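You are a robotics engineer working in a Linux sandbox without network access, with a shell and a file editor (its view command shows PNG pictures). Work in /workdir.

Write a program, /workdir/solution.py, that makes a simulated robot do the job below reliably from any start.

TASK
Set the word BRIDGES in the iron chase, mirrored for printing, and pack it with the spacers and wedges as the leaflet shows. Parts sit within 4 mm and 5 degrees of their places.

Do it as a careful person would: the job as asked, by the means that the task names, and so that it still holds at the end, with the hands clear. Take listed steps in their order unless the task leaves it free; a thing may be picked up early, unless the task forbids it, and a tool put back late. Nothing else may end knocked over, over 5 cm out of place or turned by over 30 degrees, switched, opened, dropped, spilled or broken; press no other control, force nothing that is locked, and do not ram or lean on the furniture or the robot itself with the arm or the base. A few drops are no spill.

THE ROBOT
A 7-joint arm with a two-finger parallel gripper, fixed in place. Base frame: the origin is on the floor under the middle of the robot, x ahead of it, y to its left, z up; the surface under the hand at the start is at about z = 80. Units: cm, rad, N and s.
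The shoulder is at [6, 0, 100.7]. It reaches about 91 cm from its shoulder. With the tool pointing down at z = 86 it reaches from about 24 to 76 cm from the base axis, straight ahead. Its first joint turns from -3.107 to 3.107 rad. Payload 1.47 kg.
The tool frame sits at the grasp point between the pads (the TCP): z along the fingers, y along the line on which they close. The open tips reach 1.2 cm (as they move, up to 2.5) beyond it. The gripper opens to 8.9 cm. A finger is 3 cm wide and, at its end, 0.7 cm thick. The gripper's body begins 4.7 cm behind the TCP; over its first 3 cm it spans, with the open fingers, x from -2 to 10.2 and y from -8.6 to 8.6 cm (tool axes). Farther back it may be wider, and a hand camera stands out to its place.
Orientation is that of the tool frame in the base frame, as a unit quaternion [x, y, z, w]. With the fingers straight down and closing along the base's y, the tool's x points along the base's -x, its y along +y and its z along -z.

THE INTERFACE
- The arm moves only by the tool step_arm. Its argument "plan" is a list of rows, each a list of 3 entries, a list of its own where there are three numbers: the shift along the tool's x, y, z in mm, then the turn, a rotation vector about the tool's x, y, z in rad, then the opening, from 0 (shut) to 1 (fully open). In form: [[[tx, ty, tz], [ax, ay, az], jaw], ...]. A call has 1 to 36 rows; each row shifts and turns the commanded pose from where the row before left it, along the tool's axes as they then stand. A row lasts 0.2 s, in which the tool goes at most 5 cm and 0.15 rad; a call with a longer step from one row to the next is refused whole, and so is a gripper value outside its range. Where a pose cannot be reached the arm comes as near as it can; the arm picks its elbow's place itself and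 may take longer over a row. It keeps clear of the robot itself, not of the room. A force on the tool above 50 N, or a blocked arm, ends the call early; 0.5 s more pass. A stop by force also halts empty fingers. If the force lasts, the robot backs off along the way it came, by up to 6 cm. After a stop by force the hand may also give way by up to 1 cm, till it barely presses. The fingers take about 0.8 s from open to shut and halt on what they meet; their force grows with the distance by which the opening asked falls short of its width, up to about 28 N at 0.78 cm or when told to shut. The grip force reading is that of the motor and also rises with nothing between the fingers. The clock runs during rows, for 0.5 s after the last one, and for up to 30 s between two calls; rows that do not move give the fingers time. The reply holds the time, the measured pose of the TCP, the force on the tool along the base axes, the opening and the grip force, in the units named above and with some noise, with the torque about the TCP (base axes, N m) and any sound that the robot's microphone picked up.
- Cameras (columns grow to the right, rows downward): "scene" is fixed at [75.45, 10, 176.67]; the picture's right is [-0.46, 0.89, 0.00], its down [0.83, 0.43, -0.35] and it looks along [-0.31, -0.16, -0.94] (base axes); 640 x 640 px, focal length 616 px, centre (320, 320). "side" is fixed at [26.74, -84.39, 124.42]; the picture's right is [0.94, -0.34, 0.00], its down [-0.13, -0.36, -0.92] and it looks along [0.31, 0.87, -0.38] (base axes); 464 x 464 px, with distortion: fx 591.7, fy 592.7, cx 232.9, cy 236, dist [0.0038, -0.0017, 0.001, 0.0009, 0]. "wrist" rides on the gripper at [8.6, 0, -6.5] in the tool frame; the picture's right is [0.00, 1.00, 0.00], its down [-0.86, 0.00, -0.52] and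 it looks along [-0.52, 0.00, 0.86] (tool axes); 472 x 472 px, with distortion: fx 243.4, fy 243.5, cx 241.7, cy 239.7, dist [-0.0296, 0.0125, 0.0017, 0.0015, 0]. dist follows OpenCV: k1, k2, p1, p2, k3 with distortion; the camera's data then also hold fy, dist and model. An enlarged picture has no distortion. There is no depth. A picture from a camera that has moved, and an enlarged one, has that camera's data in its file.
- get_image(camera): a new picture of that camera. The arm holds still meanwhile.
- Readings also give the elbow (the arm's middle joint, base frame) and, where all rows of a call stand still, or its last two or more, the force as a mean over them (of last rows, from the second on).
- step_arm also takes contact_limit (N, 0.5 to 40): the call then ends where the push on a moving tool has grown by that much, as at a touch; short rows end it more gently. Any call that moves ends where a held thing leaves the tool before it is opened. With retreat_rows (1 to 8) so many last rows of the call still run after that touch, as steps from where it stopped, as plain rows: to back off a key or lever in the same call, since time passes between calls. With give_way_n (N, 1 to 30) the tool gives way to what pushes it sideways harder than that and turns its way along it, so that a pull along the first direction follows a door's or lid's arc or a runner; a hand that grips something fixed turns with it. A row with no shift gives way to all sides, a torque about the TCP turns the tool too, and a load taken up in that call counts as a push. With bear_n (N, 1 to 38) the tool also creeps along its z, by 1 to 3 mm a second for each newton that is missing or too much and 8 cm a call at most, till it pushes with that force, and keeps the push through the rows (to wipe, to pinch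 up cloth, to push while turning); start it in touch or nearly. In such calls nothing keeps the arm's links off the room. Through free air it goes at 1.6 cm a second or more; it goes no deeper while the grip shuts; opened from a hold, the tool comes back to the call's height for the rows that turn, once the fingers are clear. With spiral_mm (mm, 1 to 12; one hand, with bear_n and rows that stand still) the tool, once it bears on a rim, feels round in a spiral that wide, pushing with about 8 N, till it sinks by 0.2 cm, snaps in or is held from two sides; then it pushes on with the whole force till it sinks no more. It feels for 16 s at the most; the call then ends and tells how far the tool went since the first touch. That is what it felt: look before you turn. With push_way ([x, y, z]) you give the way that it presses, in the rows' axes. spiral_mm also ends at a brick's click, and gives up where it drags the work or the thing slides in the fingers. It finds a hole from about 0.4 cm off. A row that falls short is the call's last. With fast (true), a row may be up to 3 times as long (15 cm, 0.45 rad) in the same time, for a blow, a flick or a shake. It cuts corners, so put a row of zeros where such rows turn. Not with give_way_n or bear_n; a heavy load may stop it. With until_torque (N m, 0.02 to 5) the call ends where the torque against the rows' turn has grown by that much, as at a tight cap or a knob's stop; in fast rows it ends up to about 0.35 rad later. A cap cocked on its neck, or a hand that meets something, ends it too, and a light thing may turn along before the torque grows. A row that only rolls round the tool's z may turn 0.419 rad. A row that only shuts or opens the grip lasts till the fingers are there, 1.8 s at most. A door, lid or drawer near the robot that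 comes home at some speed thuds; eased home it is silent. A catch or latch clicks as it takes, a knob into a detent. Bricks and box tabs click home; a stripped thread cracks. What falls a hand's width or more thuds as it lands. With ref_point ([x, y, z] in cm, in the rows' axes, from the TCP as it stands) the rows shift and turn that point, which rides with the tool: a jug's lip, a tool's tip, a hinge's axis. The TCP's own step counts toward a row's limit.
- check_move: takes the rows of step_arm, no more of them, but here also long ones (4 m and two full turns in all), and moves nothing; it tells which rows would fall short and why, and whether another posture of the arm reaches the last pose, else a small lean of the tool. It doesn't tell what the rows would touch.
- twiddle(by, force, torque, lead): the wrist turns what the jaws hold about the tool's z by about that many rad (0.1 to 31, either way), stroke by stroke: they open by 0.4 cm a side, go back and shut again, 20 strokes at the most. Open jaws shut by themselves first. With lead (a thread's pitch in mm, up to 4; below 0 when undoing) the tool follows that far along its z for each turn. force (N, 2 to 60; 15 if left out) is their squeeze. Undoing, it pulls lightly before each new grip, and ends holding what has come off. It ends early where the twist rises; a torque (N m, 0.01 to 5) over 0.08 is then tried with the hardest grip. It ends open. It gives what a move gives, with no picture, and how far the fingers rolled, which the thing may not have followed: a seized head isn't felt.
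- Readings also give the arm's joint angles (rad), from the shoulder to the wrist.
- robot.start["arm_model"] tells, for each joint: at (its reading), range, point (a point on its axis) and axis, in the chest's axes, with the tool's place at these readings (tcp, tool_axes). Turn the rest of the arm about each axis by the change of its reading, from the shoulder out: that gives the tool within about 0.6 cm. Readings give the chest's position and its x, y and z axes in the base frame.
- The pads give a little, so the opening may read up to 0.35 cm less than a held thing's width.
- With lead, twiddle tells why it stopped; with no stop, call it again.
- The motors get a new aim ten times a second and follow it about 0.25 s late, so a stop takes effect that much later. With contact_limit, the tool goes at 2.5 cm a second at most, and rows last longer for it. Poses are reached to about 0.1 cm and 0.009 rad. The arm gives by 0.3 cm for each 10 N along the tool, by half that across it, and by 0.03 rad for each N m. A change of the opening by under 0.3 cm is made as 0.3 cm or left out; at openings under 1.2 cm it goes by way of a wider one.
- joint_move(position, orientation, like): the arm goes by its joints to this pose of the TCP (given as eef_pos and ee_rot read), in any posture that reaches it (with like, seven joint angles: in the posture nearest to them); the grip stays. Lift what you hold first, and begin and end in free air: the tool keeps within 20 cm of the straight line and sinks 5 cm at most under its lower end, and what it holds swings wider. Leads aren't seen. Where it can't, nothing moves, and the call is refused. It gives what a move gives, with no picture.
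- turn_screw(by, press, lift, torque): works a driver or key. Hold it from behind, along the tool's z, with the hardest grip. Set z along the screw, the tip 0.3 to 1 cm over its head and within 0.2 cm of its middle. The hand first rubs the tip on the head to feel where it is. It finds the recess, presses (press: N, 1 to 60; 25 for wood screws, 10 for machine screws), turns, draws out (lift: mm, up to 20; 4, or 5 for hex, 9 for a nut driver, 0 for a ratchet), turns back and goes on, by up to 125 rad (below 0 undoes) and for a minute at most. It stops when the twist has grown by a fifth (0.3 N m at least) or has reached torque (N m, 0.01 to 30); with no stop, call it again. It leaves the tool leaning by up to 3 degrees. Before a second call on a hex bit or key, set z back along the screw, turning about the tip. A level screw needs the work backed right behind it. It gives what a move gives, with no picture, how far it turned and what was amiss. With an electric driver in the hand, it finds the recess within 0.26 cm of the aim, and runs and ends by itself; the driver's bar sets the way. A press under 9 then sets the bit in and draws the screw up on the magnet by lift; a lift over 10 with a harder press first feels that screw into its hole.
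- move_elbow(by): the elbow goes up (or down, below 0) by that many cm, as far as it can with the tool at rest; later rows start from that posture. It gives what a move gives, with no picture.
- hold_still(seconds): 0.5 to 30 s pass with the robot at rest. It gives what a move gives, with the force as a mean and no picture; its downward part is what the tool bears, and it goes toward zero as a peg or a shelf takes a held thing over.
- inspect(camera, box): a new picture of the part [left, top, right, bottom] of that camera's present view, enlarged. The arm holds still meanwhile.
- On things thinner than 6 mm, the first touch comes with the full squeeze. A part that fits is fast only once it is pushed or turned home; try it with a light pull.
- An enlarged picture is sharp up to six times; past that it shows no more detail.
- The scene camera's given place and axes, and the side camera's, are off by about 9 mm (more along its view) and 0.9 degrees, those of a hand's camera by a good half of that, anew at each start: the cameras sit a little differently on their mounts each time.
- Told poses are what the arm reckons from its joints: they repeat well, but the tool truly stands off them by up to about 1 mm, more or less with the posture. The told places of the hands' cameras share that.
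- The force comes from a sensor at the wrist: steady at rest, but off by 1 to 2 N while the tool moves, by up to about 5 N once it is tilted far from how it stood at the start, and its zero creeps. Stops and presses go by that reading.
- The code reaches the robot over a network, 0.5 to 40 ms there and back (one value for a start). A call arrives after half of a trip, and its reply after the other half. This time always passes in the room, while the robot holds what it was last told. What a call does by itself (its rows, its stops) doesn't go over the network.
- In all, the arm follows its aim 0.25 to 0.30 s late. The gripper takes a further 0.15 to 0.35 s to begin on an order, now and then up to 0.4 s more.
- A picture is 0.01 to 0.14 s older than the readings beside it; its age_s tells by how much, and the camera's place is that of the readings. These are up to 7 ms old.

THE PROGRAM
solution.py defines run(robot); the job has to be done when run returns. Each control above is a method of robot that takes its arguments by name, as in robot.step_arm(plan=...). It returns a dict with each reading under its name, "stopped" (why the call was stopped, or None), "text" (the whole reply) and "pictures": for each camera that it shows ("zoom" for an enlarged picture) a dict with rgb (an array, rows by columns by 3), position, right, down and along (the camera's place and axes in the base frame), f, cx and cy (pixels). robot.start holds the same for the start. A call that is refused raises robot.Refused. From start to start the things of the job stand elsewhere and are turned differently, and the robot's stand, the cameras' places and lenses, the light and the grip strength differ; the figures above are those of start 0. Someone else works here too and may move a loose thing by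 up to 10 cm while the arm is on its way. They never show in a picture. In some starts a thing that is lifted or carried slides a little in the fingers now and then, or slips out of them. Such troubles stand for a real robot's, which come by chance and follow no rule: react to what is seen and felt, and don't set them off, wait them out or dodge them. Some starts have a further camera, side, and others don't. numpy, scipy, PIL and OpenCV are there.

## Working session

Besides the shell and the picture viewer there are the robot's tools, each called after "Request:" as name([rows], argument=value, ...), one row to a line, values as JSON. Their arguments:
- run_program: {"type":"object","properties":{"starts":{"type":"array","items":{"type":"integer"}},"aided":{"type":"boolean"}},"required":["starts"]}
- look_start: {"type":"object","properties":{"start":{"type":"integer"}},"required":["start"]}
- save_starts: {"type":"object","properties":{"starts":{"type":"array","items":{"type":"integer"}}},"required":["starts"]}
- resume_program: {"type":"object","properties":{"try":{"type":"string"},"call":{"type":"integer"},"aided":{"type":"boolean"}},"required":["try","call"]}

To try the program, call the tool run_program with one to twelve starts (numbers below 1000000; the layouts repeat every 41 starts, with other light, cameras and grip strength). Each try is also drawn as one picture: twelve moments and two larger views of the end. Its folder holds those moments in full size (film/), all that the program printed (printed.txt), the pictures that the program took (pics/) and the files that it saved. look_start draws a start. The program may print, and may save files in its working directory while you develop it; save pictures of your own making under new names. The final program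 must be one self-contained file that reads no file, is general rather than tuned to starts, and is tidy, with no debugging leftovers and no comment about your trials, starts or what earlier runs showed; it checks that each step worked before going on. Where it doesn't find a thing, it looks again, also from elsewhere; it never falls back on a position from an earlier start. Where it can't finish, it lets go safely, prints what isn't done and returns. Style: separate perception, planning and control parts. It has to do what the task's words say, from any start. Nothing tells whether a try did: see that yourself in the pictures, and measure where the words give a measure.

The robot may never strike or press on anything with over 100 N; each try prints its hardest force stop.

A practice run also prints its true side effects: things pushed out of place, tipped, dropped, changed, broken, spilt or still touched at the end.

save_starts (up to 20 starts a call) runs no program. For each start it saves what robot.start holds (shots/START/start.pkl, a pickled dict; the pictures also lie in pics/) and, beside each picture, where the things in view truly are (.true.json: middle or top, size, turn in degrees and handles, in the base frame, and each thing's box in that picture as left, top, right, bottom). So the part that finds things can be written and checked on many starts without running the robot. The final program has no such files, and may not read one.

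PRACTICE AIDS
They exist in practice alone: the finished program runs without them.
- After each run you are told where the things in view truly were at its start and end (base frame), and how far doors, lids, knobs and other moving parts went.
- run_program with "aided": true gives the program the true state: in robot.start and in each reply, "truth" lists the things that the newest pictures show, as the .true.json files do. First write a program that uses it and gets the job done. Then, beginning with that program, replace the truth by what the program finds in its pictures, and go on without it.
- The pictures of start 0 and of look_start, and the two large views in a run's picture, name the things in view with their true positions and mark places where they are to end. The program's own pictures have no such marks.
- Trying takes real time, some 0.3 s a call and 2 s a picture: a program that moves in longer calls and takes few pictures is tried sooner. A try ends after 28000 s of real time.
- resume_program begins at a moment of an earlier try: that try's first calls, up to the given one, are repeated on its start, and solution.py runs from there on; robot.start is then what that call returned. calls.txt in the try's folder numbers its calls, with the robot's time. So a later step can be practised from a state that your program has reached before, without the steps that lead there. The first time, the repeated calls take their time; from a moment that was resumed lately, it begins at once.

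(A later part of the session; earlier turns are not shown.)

Request:
run_program(starts=[0,2,4,9,10,13,14,17,19,11], aided=true)

```text
start 0: the program ran to its end; ended at 62 s after 85 calls; force stops 0; side effects: none; picture: runs/010_start0/film.png
truly, at the start (base frame, cm): long spacer middle [60.6, -32.8, 82.3], turned -90.0 degrees; letter b block middle [49.6, 14.4, 82.7], turned -86.0 degrees; letter r block middle [67.2, 19.2, 81.2], turned 167.0 degrees; letter i block middle [56.9, 6.6, 82.7], turned 81.0 degrees; letter d block middle [41.6, 24.5, 81.2], turned 109.0 degrees; letter g block middle [49.6, 7.9, 82.7], turned -87.0 degrees; letter e block middle [58.2, 24.3, 82.7], turned 71.0 degrees; letter s block middle [45.1, -36.8, 82.7], turned -126.0 degrees; short spacer middle [49.0, -23.5, 82.3], turned 108.0 degrees; long spacer middle [55.9, -32.8, 82.3], turned -90.0 degrees; short wedge middle [47.5, -1.6, 83.4], turned -90.0 degrees; long wedge middle [47.5, -14.1, 83.4], turned -90.0 degrees; iron chase middle [57.3, -9.1, 82.1], turned -90.0 degrees; typesetting board middle [54.1, -9.1, 80.7], turned -90.0 degrees; printing forme leaflet middle [74.4, -10.5, 93.3], turned -90.0 degrees; loan card middle [58.0, 30.0, 80.1], turned -180.0 degrees
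truly, at the end (base frame, cm): long spacer middle [60.6, -32.8, 82.3], turned -90.0 degrees; letter b block middle [49.6, 14.4, 82.7], turned -86.0 degrees; letter r block middle [67.2, 19.2, 81.2], turned 167.0 degrees; letter i block middle [56.9, 6.6, 82.7], turned 81.0 degrees; letter d block middle [41.6, 24.5, 81.2], turned 109.0 degrees; letter g block middle [49.6, 7.9, 82.7], turned -87.0 degrees; letter e block middle [58.2, 24.3, 82.7], turned 71.0 degrees; letter s block middle [45.1, -36.8, 82.7], turned -126.0 degrees; short spacer middle [49.0, -23.5, 82.3], turned 108.0 degrees; long spacer middle [55.9, -32.8, 82.3], turned -90.0 degrees; short wedge middle [47.5, -1.6, 83.4], turned -90.0 degrees; long wedge middle [47.5, -14.1, 83.4], turned -90.0 degrees; typesetting board middle [54.1, -9.1, 80.7], turned -90.0 degrees; iron chase middle [57.3, -9.1, 82.1], turned -90.0 degrees; printing forme leaflet middle [74.4, -10.5, 93.3], turned -90.0 degrees; loan card middle [58.0, 30.0, 80.1], turned -180.0 degrees
truly, parts that move: booklet stapler lever turns from 0 (shut) to 48 (open) degrees: -0 at the start, -0 to -0 on the way, -0 at the end; embossing press lever turns from 0 (shut) to 48 (open) degrees: -0 at the start, -0 to -0 on the way, -0 at the end; label printer print key slides from 0 (shut) to 3 (open) mm: -0 at the start, -0 to -0 on the way, -0 at the end
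t 62.2

start 2: the program ran to its end; ended at 63 s after 85 calls; force stops 0; side effects: none; picture: runs/010_start2/film.png
truly, at the start (base frame, cm): long spacer middle [65.6, -27.8, 82.3], turned -90.0 degrees; letter b block middle [52.2, 24.1, 82.7], turned -50.0 degrees; letter r block middle [58.2, 27.8, 82.7], turned 137.0 degrees; letter i block middle [60.5, 15.9, 82.7], turned -170.0 degrees; letter d block middle [47.8, 29.4, 81.9], turned 86.0 degrees; letter g block middle [50.1, 14.0, 82.7], turned 96.0 degrees; letter e block middle [72.2, 23.2, 81.2], turned -63.0 degrees; letter s block middle [50.9, -36.6, 82.7], turned 34.0 degrees; short spacer middle [55.3, -27.8, 82.3], turned -128.0 degrees; long spacer middle [60.9, -27.8, 82.3], turned -90.0 degrees; short wedge middle [54.4, -21.6, 83.4], turned 163.0 degrees; long wedge middle [52.5, -9.1, 83.4], turned -90.0 degrees; typesetting board middle [59.1, -4.1, 80.7], turned -90.0 degrees; iron chase middle [62.3, -4.1, 82.1], turned -90.0 degrees
truly, at the end (base frame, cm): long spacer middle [65.6, -27.8, 82.3], turned -90.0 degrees; letter b block middle [52.2, 24.1, 82.7], turned -50.0 degrees; letter r block middle [58.2, 27.8, 82.7], turned 137.0 degrees; letter i block middle [60.5, 15.9, 82.7], turned -170.0 degrees; letter d block middle [47.8, 29.4, 81.9], turned 86.0 degrees; letter g block middle [50.1, 14.0, 82.7], turned 96.0 degrees; letter e block middle [72.2, 23.2, 81.2], turned -63.0 degrees; letter s block middle [50.9, -36.6, 82.7], turned 34.0 degrees; short spacer middle [55.3, -27.8, 82.3], turned -128.0 degrees; long spacer middle [60.9, -27.8, 82.3], turned -90.0 degrees; short wedge middle [54.4, -21.6, 83.4], turned 163.0 degrees; long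 wedge middle [52.5, -9.1, 83.4], turned -90.0 degrees; typesetting board middle [59.1, -4.1, 80.7], turned -90.0 degrees; iron chase middle [62.3, -4.1, 82.1], turned -90.0 degrees; printing forme leaflet middle [79.4, -5.5, 93.3], turned -90.0 degrees
truly, parts that move: embossing press lever turns from 0 (shut) to 48 (open) degrees: -0 at the start, -0 to -0 on the way, -0 at the end; tape lid turns from 0 (shut) to 105 (open) degrees: -0 at the start, -0 to -0 on the way, -0 at the end; label printer print key slides from 0 (shut) to 3 (open) mm: -0 at the start, -0 to -0 on the way, -0 at the end
t 62.9

start 4: the program ran to its end; ended at 61 s after 85 calls; force stops 0; side effects: none; picture: runs/010_start4/film.png
truly, at the start (base frame, cm): long spacer middle [60.6, -32.8, 82.3], turned -90.0 degrees; letter b block middle [49.6, 14.4, 82.7], turned -86.0 degrees; letter r block middle [60.6, 21.9, 82.7], turned 1.0 degrees; letter i block middle [53.6, 9.8, 82.7], turned 38.0 degrees; letter d block middle [48.0, 27.4, 81.2], turned 89.0 degrees; letter g block middle [49.6, 7.9, 82.7], turned -87.0 degrees; letter e block middle [67.7, 16.1, 81.2], turned 4.0 degrees; letter s block middle [65.4, -38.6, 81.9], turned 98.0 degrees; short spacer middle [48.3, -26.6, 82.3], turned 100.0 degrees; long spacer middle [55.9, -32.8, 82.3], turned -90.0 degrees; short wedge middle [47.5, -1.6, 83.4], turned -90.0 degrees; long wedge middle [47.5, -14.1, 83.4], turned -90.0 degrees; typesetting board middle [54.1, -9.1, 80.7], turned -90.0 degrees; iron chase middle [57.3, -9.1, 82.1], turned -90.0 degrees; printing forme leaflet middle [74.4, -10.5, 93.3], turned -90.0 degrees
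truly, at the end (base frame, cm): long spacer middle [60.6, -32.8, 82.3], turned -90.0 degrees; letter b block middle [49.6, 14.4, 82.7], turned -86.0 degrees; letter r block middle [60.6, 21.9, 82.7], turned 1.0 degrees; letter i block middle [53.6, 9.8, 82.7], turned 38.0 degrees; letter d block middle [48.0, 27.4, 81.2], turned 89.0 degrees; letter g block middle [49.6, 7.9, 82.7], turned -87.0 degrees; letter e block middle [67.7, 16.1, 81.2], turned 4.0 degrees; letter s block middle [65.4, -38.6, 81.9], turned 98.0 degrees; short spacer middle [48.3, -26.6, 82.3], turned 100.0 degrees; long spacer middle [55.9, -32.8, 82.3], turned -90.0 degrees; short wedge middle [47.5, -1.6, 83.4], turned -90.0 degrees; long wedge middle [47.5, -14.1, 83.4], turned -90.0 degrees; typesetting board middle [54.1, -9.1, 80.7], turned -90.0 degrees; iron chase middle [57.3, -9.1, 82.1], turned -90.0 degrees; printing forme leaflet middle [74.4, -10.5, 93.3], turned -90.0 degrees; loan card middle [58.0, 30.0, 80.1], turned -180.0 degrees
truly, parts that move: booklet stapler lever turns from 0 (shut) to 48 (open) degrees: -0 at the start, -0 to -0 on the way, -0 at the end; embossing press lever turns from 0 (shut) to 48 (open) degrees: -0 at the start, -0 to -0 on the way, -0 at the end; label printer print key slides from 0 (shut) to 3 (open) mm: -0 at the start, -0 to -0 on the way, -0 at the end
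t 61.5

start 9: the program ran to its end; ended at 64 s after 85 calls; force stops 0; side effects: none; picture: runs/010_start9/film.png
truly, at the start (base frame, cm): long spacer middle [65.6, -22.8, 82.3], turned -90.0 degrees; letter b block middle [50.3, 25.9, 82.7], turned 93.0 degrees; letter r block middle [74.4, 26.2, 81.2], turned -67.0 degrees; letter i block middle [63.9, 17.0, 82.7], turned 81.0 degrees; letter d block middle [47.4, 32.4, 81.9], turned 50.0 degrees; letter g block middle [50.9, 21.8, 82.7], turned 106.0 degrees; letter e block middle [56.3, 27.3, 82.7], turned -68.0 degrees; letter s block middle [55.2, -25.6, 82.7], turned 82.0 degrees; short spacer middle [47.7, -33.4, 80.6], turned -95.0 degrees; long spacer middle [60.9, -22.8, 82.3], turned -90.0 degrees; short wedge middle [52.5, 8.4, 83.4], turned -90.0 degrees; long wedge middle [52.5, -4.1, 83.4], turned -90.0 degrees; typesetting board middle [59.1, 0.9, 80.7], turned -90.0 degrees; iron chase middle [62.3, 0.9, 82.1], turned -90.0 degrees
truly, at the end (base frame, cm): long spacer middle [65.6, -22.8, 82.3], turned -90.0 degrees; letter b block middle [50.3, 25.9, 82.7], turned 93.0 degrees; letter r block middle [74.4, 26.2, 81.2], turned -67.0 degrees; letter i block middle [63.9, 17.0, 82.7], turned 81.0 degrees; letter d block middle [47.4, 32.4, 81.9], turned 50.0 degrees; letter g block middle [50.9, 21.8, 82.7], turned 106.0 degrees; letter e block middle [56.3, 27.3, 82.7], turned -68.0 degrees; letter s block middle [55.2, -25.6, 82.7], turned 82.0 degrees; short spacer middle [47.7, -33.4, 80.6], turned -95.0 degrees; long spacer middle [60.9, -22.8, 82.3], turned -90.0 degrees; short wedge middle [52.5, 8.4, 83.4], turned -90.0 degrees; long wedge middle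 [52.5, -4.1, 83.4], turned -90.0 degrees; typesetting board middle [59.1, 0.9, 80.7], turned -90.0 degrees; iron chase middle [62.3, 0.9, 82.1], turned -90.0 degrees; printing forme leaflet middle [79.4, -0.5, 93.3], turned -90.0 degrees
truly, parts that move: booklet stapler lever turns from 0 (shut) to 48 (open) degrees: -0 at the start, -0 to -0 on the way, -0 at the end; embossing press lever turns from 0 (shut) to 48 (open) degrees: -0 at the start, -0 to -0 on the way, -0 at the end; label printer print key slides from 0 (shut) to 3 (open) mm: -0 at the start, -0 to -0 on the way, -0 at the end
t 63.8

start 10: the program ran to its end; ended at 62 s after 83 calls; force stops 0; side effects: none; picture: runs/010_start10/film.png
truly, at the start (base frame, cm): long spacer middle [55.6, -22.8, 82.3], turned -90.0 degrees; letter b block middle [39.8, 25.8, 82.7], turned 66.0 degrees; letter r block middle [62.3, 24.0, 81.2], turned -15.0 degrees; letter i block middle [54.6, 19.4, 82.7], turned -141.0 degrees; letter d block middle [37.9, 37.6, 81.2], turned 167.0 degrees; letter g block middle [44.6, 17.9, 82.7], turned -87.0 degrees; letter e block middle [50.9, 34.3, 82.7], turned 12.0 degrees; letter s block middle [37.9, -36.4, 81.2], turned 83.0 degrees; short spacer middle [45.3, -15.6, 82.3], turned -116.0 degrees; long spacer middle [50.9, -22.8, 82.3], turned -90.0 degrees; short wedge middle [39.9, -13.4, 83.4], turned -77.0 degrees; long wedge middle [42.5, -4.1, 83.4], turned -90.0 degrees; typesetting board middle [49.1, 0.9, 80.7], turned -90.0 degrees; iron chase middle [52.3, 0.9, 82.1], turned -90.0 degrees; printing forme leaflet middle [69.4, -0.5, 93.3], turned -90.0 degrees; loan card middle [53.0, 40.0, 80.1], turned -180.0 degrees
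truly, at the end (base frame, cm): long spacer middle [55.6, -22.8, 82.3], turned -90.0 degrees; letter b block middle [39.8, 25.8, 82.7], turned 66.0 degrees; letter r block middle [62.3, 24.0, 81.2], turned -15.0 degrees; letter i block middle [54.6, 19.4, 82.7], turned -141.0 degrees; letter d block middle [37.9, 37.6, 81.2], turned 167.0 degrees; letter g block middle [44.6, 17.9, 82.7], turned -87.0 degrees; letter e block middle [50.9, 34.3, 82.7], turned 12.0 degrees; letter s block middle [37.9, -36.4, 81.2], turned 83.0 degrees; short spacer middle [45.3, -15.6, 82.3], turned -116.0 degrees; long spacer middle [50.9, -22.8, 82.3], turned -90.0 degrees; short wedge middle [39.9, -13.4, 83.4], turned -77.0 degrees; long wedge middle [42.5, -4.1, 83.4], turned -90.0 degrees; typesetting board middle [49.1, 0.9, 80.7], turned -90.0 degrees; iron chase middle [52.3, 0.9, 82.1], turned -90.0 degrees; printing forme leaflet middle [69.4, -0.5, 93.3], turned -90.0 degrees
truly, parts that move: booklet stapler lever turns from 0 (shut) to 48 (open) degrees: -0 at the start, -0 to -0 on the way, -0 at the end; label printer print key slides from 0 (shut) to 3 (open) mm: -0 at the start, -0 to -0 on the way, -0 at the end
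cal4 cannot [45.02  1.03 93.42 -0.   -0.   -0.29] would fall short: row 1 (row 1: the arm would meet the robot's body; short by 4.2 cm and 0.332 rad; another posture of the arm reaches the last pose)
cal5 cannot [ 5.137e+01  1.047e+01  9.273e+01 -1.600e+00 -4.900e-01 -9.000e-02] would fall short: row 1 (row 1: the arm would meet the robot's body; short by 2.5 cm and 0.279 rad; another posture of the arm reaches the last pose)
t 61.6

start 13: the program ran to its end; ended at 64 s after 85 calls; force stops 0; side effects: none; picture: runs/010_start13/film.png
truly, at the start (base frame, cm): long spacer middle [60.6, -27.8, 82.3], turned -90.0 degrees; letter b block middle [46.0, 23.7, 82.7], turned 73.0 degrees; letter r block middle [58.2, 21.0, 82.7], turned 78.0 degrees; letter i block middle [58.6, 12.9, 82.7], turned -88.0 degrees; letter d block middle [41.3, 29.5, 81.4], turned 27.0 degrees; letter g block middle [49.6, 12.9, 82.7], turned -87.0 degrees; letter e block middle [68.4, 21.9, 81.2], turned -93.0 degrees; letter s block middle [46.5, -35.2, 82.7], turned -33.0 degrees; short spacer middle [48.9, -20.7, 82.3], turned -15.0 degrees; long spacer middle [55.9, -27.8, 82.3], turned -90.0 degrees; short wedge middle [47.6, 7.3, 83.4], turned -65.0 degrees; long wedge middle [47.5, -9.1, 83.4], turned -90.0 degrees; typesetting board middle [54.1, -4.1, 80.7], turned -90.0 degrees; iron chase middle [57.3, -4.1, 82.1], turned -90.0 degrees
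truly, at the end (base frame, cm): long spacer middle [60.6, -27.8, 82.3], turned -90.0 degrees; letter b block middle [46.0, 23.7, 82.7], turned 73.0 degrees; letter r block middle [58.2, 21.0, 82.7], turned 78.0 degrees; letter i block middle [58.6, 12.9, 82.7], turned -88.0 degrees; letter d block middle [41.3, 29.5, 81.4], turned 27.0 degrees; letter g block middle [49.6, 12.9, 82.7], turned -87.0 degrees; letter e block middle [68.4, 21.9, 81.2], turned -93.0 degrees; letter s block middle [46.5, -35.2, 82.7], turned -33.0 degrees; short spacer middle [48.9, -20.7, 82.3], turned -15.0 degrees; long spacer middle [55.9, -27.8, 82.3], turned -90.0 degrees; short wedge middle [47.6, 7.3, 83.4], turned -65.0 degrees; long wedge middle [47.5, -9.1, 83.4], turned -90.0 degrees; typesetting board middle [54.1, -4.1, 80.7], turned -90.0 degrees; iron chase middle [57.3, -4.1, 82.1], turned -90.0 degrees; printing forme leaflet middle [74.4, -5.5, 93.3], turned -90.0 degrees
truly, parts that move: embossing press lever turns from 0 (shut) to 48 (open) degrees: -0 at the start, -0 to -0 on the way, -0 at the end; label printer print key slides from 0 (shut) to 3 (open) mm: -0 at the start, -0 to -0 on the way, -0 at the end
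t 63.6

start 14: the program ran to its end; ended at 65 s after 85 calls; force stops 0; side effects: none; picture: runs/010_start14/film.png
truly, at the start (base frame, cm): long spacer middle [60.6, -27.8, 82.3], turned -90.0 degrees; letter b block middle [49.6, 19.4, 82.7], turned -86.0 degrees; letter r block middle [68.1, 23.3, 81.2], turned 30.0 degrees; letter i block middle [55.7, 16.0, 82.7], turned -65.0 degrees; letter d block middle [50.3, 32.4, 81.8], turned -135.0 degrees; letter g block middle [45.7, 14.0, 82.7], turned -85.0 degrees; letter e block middle [62.6, 29.5, 82.7], turned -54.0 degrees; letter s block middle [45.5, -33.2, 82.7], turned 152.0 degrees; short spacer middle [47.1, -24.1, 82.3], turned -22.0 degrees; long spacer middle [55.2, -39.9, 82.1], turned -94.0 degrees; short wedge middle [47.5, 3.4, 83.4], turned -90.0 degrees; long wedge middle [47.5, -9.1, 83.4], turned -90.0 degrees; loan card middle [58.0, 35.0, 80.1], turned -180.0 degrees; ink pad middle [62.0, 48.0, 80.8], turned -90.0 degrees
truly, at the end (base frame, cm): long spacer middle [60.6, -27.8, 82.3], turned -90.0 degrees; letter b block middle [49.6, 19.4, 82.7], turned -86.0 degrees; letter r block middle [68.1, 23.3, 81.2], turned 30.0 degrees; letter i block middle [55.7, 16.0, 82.7], turned -65.0 degrees; letter d block middle [50.3, 32.4, 81.8], turned -135.0 degrees; letter g block middle [45.7, 14.0, 82.7], turned -85.0 degrees; letter e block middle [62.6, 29.5, 82.7], turned -54.0 degrees; letter s block middle [45.5, -33.2, 82.7], turned 152.0 degrees; short spacer middle [47.1, -24.1, 82.3], turned -22.0 degrees; long spacer middle [55.2, -39.9, 82.1], turned -94.0 degrees; short wedge middle [47.5, 3.4, 83.4], turned -90.0 degrees; long wedge middle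 [47.5, -9.1, 83.4], turned -90.0 degrees; typesetting board middle [54.1, -4.1, 80.7], turned -90.0 degrees; iron chase middle [57.3, -4.1, 82.1], turned -90.0 degrees; printing forme leaflet middle [74.4, -5.5, 93.3], turned -90.0 degrees
truly, parts that move: booklet stapler lever turns from 0 (shut) to 48 (open) degrees: -0 at the start, -0 to -0 on the way, -0 at the end; embossing press lever turns from 0 (shut) to 48 (open) degrees: -0 at the start, -0 to -0 on the way, -0 at the end; label printer print key slides from 0 (shut) to 3 (open) mm: -0 at the start, -0 to -0 on the way, -0 at the end
t 64.6

start 17: the program ran to its end; ended at 62 s after 85 calls; force stops 0; side effects: none; picture: runs/010_start17/film.png
truly, at the start (base frame, cm): long spacer middle [55.6, -32.8, 82.3], turned -90.0 degrees; letter b block middle [40.1, 16.9, 82.7], turned -132.0 degrees; letter r block middle [61.1, 22.9, 81.9], turned -117.0 degrees; letter i block middle [52.8, 11.2, 82.7], turned 9.0 degrees; letter d block middle [44.6, 27.4, 81.9], turned 43.0 degrees; letter g block middle [40.4, 10.0, 82.7], turned 61.0 degrees; letter e block middle [52.4, 21.9, 82.7], turned -95.0 degrees; letter s block middle [43.5, -36.8, 82.7], turned 40.0 degrees; short spacer middle [45.9, -24.3, 82.3], turned -122.0 degrees; long spacer middle [50.9, -32.8, 82.3], turned -90.0 degrees; short wedge middle [42.5, -1.6, 83.4], turned -90.0 degrees; long wedge middle [42.5, -14.1, 83.4], turned -90.0 degrees; iron chase middle [52.3, -9.1, 82.1], turned -90.0 degrees; typesetting board middle [49.1, -9.1, 80.7], turned -90.0 degrees; printing forme leaflet middle [69.4, -10.5, 93.3], turned -90.0 degrees
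truly, at the end (base frame, cm): long spacer middle [55.6, -32.8, 82.3], turned -90.0 degrees; letter b block middle [40.1, 16.9, 82.7], turned -132.0 degrees; letter r block middle [61.1, 22.9, 81.9], turned -117.0 degrees; letter i block middle [52.8, 11.2, 82.7], turned 9.0 degrees; letter d block middle [44.6, 27.4, 81.9], turned 43.0 degrees; letter g block middle [40.4, 10.0, 82.7], turned 61.0 degrees; letter e block middle [52.4, 21.9, 82.7], turned -95.0 degrees; letter s block middle [43.5, -36.8, 82.7], turned 40.0 degrees; short spacer middle [45.9, -24.3, 82.3], turned -122.0 degrees; long spacer middle [50.9, -32.8, 82.3], turned -90.0 degrees; short wedge middle [42.5, -1.6, 83.4], turned -90.0 degrees; long wedge middle [42.5, -14.1, 83.4], turned -90.0 degrees; typesetting board middle [49.1, -9.1, 80.7], turned -90.0 degrees; iron chase middle [52.3, -9.1, 82.1], turned -90.0 degrees; printing forme leaflet middle [69.4, -10.5, 93.3], turned -90.0 degrees; loan card middle [53.0, 30.0, 80.1], turned -180.0 degrees
truly, parts that move: booklet stapler lever turns from 0 (shut) to 48 (open) degrees: -0 at the start, -0 to -0 on the way, -0 at the end; embossing press lever turns from 0 (shut) to 48 (open) degrees: -0 at the start, -0 to -0 on the way, -0 at the end; label printer print key slides from 0 (shut) to 3 (open) mm: -0 at the start, -0 to -0 on the way, -0 at the end
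t 61.9

start 19: the program ran to its end; ended at 62 s after 85 calls; force stops 0; side effects: none; picture: runs/010_start19/film.png
truly, at the start (base frame, cm): long spacer middle [60.6, -37.8, 82.3], turned -90.0 degrees; letter b block middle [47.3, 14.2, 82.7], turned 64.0 degrees; letter r block middle [68.8, 11.0, 81.2], turned 4.0 degrees; letter i block middle [54.0, 5.1, 82.7], turned 14.0 degrees; letter d block middle [50.5, 23.1, 81.5], turned 1.0 degrees; letter g block middle [49.6, 2.9, 82.7], turned -87.0 degrees; letter e block middle [60.4, 16.5, 82.7], turned -4.0 degrees; letter s block middle [48.2, -40.9, 82.7], turned -173.0 degrees; short spacer middle [49.6, -28.9, 82.3], turned 32.0 degrees; long spacer middle [46.1, -45.7, 82.3], turned 5.0 degrees; short wedge middle [47.5, -6.6, 83.4], turned -90.0 degrees; long wedge middle [47.5, -19.1, 83.4], turned -90.0 degrees
truly, at the end (base frame, cm): long spacer middle [60.6, -37.8, 82.3], turned -90.0 degrees; letter b block middle [47.3, 14.2, 82.7], turned 64.0 degrees; letter r block middle [68.8, 11.0, 81.2], turned 4.0 degrees; letter i block middle [54.0, 5.1, 82.7], turned 14.0 degrees; letter d block middle [50.5, 23.1, 81.5], turned 1.0 degrees; letter g block middle [49.6, 2.9, 82.7], turned -87.0 degrees; letter e block middle [60.4, 16.5, 82.7], turned -4.0 degrees; letter s block middle [48.2, -40.9, 82.7], turned -173.0 degrees; short spacer middle [49.6, -28.9, 82.3], turned 32.0 degrees; long spacer middle [46.1, -45.7, 82.3], turned 5.0 degrees; short wedge middle [47.5, -6.6, 83.4], turned -90.0 degrees; long wedge middle [47.5, -19.1, 83.4], turned -90.0 degrees; typesetting board middle [54.1, -14.1, 80.7], turned -90.0 degrees; iron chase middle [57.3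, -14.1, 82.1], turned -90.0 degrees; loan card middle [58.0, 25.0, 80.1], turned -180.0 degrees; printing forme leaflet middle [74.4, -15.5, 93.3], turned -90.0 degrees
truly, parts that move: embossing press lever turns from 0 (shut) to 48 (open) degrees: -0 at the start, -0 to -0 on the way, -0 at the end; hole punch lever turns from 0 (shut) to 48 (open) degrees: -0 at the start, -0 to -0 on the way, -0 at the end; label printer print key slides from 0 (shut) to 3 (open) mm: -0 at the start, -0 to -0 on the way, -0 at the end
t 61.8

start 11: the program ran to its end; ended at 67 s after 85 calls; force stops 0; side effects: none; picture: runs/010_start11/film.png
truly, at the start (base frame, cm): long spacer middle [70.6, -27.8, 82.3], turned -90.0 degrees; letter b block middle [58.4, 23.6, 82.7], turned 13.0 degrees; letter r block middle [69.7, 28.5, 82.7], turned -99.0 degrees; letter i block middle [61.4, 12.1, 82.7], turned -50.0 degrees; letter d block middle [61.5, 34.2, 81.3], turned 65.0 degrees; letter g block middle [55.4, 14.9, 82.7], turned -177.0 degrees; letter e block middle [76.2, 20.5, 81.2], turned -5.0 degrees; letter s block middle [64.9, -26.7, 82.7], turned 104.0 degrees; short spacer middle [56.1, -21.9, 82.3], turned 158.0 degrees; long spacer middle [55.8, -37.5, 82.3], turned -171.0 degrees; short wedge middle [57.5, 3.4, 83.4], turned -90.0 degrees; long wedge middle [57.5, -9.1, 83.4], turned -90.0 degrees; loan card middle [68.0, 35.0, 80.1], turned -180.0 degrees
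truly, at the end (base frame, cm): long spacer middle [70.6, -27.8, 82.3], turned -90.0 degrees; letter b block middle [58.4, 23.6, 82.7], turned 13.0 degrees; letter r block middle [69.7, 28.5, 82.7], turned -99.0 degrees; letter i block middle [61.4, 12.1, 82.7], turned -50.0 degrees; letter d block middle [61.5, 34.2, 81.3], turned 65.0 degrees; letter g block middle [55.4, 14.9, 82.7], turned -177.0 degrees; letter e block middle [76.2, 20.5, 81.2], turned -5.0 degrees; letter s block middle [64.9, -26.7, 82.7], turned 104.0 degrees; short spacer middle [56.1, -21.9, 82.3], turned 158.0 degrees; long spacer middle [55.8, -37.5, 82.3], turned -171.0 degrees; short wedge middle [57.5, 3.4, 83.4], turned -90.0 degrees; long wedge middle [57.5, -9.1, 83.4], turned -90.0 degrees; typesetting board middle [64.1, -4.1, 80.7], turned -90.0 degrees; iron chase middle [67.3, -4.1, 82.1], turned -90.0 degrees
truly, parts that move: booklet stapler lever turns from 0 (shut) to 48 (open) degrees: -0 at the start, -0 to -0 on the way, -0 at the end; embossing press lever turns from 0 (shut) to 48 (open) degrees: -0 at the start, -0 to -0 on the way, -0 at the end; label printer print key slides from 0 (shut) to 3 (open) mm: -0 at the start, -0 to -0 on the way, -0 at the end
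t 67.0
```

```bash
ls /workdir/runs
```

```text
002_start1
003_start1
004_start0
005_start0
006_start0
007_start0
008_start8
009_start8
010_start0
010_start10
010_start11
010_start13
010_start14
010_start17
010_start19
010_start2
010_start4
010_start9
```

```bash
cd /workdir && cat > dev/data.py <<'E'
import pickle,glob,sys,time
sys.path.insert(0,'src'); sys.path.insert(0,'dev')
import numpy as np, cv2
np.set_printoptions(precision=2,suppress=True,linewidth=200)
RUNS={int(f.split('start')[1].split('/')[0]):f for f in sorted(glob.glob('runs/0*/survey.pkl'))}
def load(s): return pickle.load(open(RUNS[s],'rb'))
def sheet(ims,cols,name='pics/m1.png'):
    h=max(i.shape[0] for i in ims); w=max(i.shape[1] for i in ims); rows=-(-len(ims)//cols); m=np.zeros((rows*h,cols*w,3),'u1')
    for k,i in enumerate(ims):
        if i.ndim==2: i=np.dstack([i]*3)
        m[k//cols*h:k//cols*h+i.shape[0],k%cols*w:k%cols*w+i.shape[1]]=np.clip(i,0,255)
    cv2.imwrite(name,m[...,::-1])
E
cat > dev/v1.py <<'E'
from data import *
ims=[]
def crop(c,P,half,n=170):
    d=np.array(P)-c['position']; z=d@c['along']; u=np.array([c['cx']+c['f']*(d@c['right'])/z,c['cy']+c['f']*(d@c['down'])/z]); w=c['f']*half/z
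    if (u-w).min()<0 or (u+w).max()>472: return None
    return cv2.resize(c['rgb'][int(u[1]-w):int(u[1]+w),int(u[0]-w):int(u[0]+w)],(n,n),interpolation=cv2.INTER_CUBIC)
for s in sorted(RUNS):
    D=load(s)
    for n,l in D['truth'].items():
        for t in l:
            if t['tilt'] and ('letter' in n or 'spacer' in n):
                c=[crop(p,t['centre'],4) for tag,p,T,g in D['log'] if tag[0]=='s' and tag!='scene']; c=[x for x in c if x is not None]
                print(s,n,t['tilt'],len(c)); ims+=(c+[np.zeros((170,170,3))]*5)[:5]
sheet(ims,10)
E
python3 dev/v1.py
```

```text
2 letter d block 26 4
4 letter s block 27 4
8 letter s block 90 4
9 letter d block 20 4
9 short spacer 90 4
10 letter s block 90 4
11 letter d block 3 4
13 letter d block 90 4
14 long spacer 5 6
14 letter d block 35 4
17 letter r block 23 4
17 letter d block 19 4
19 letter d block 91 4
```

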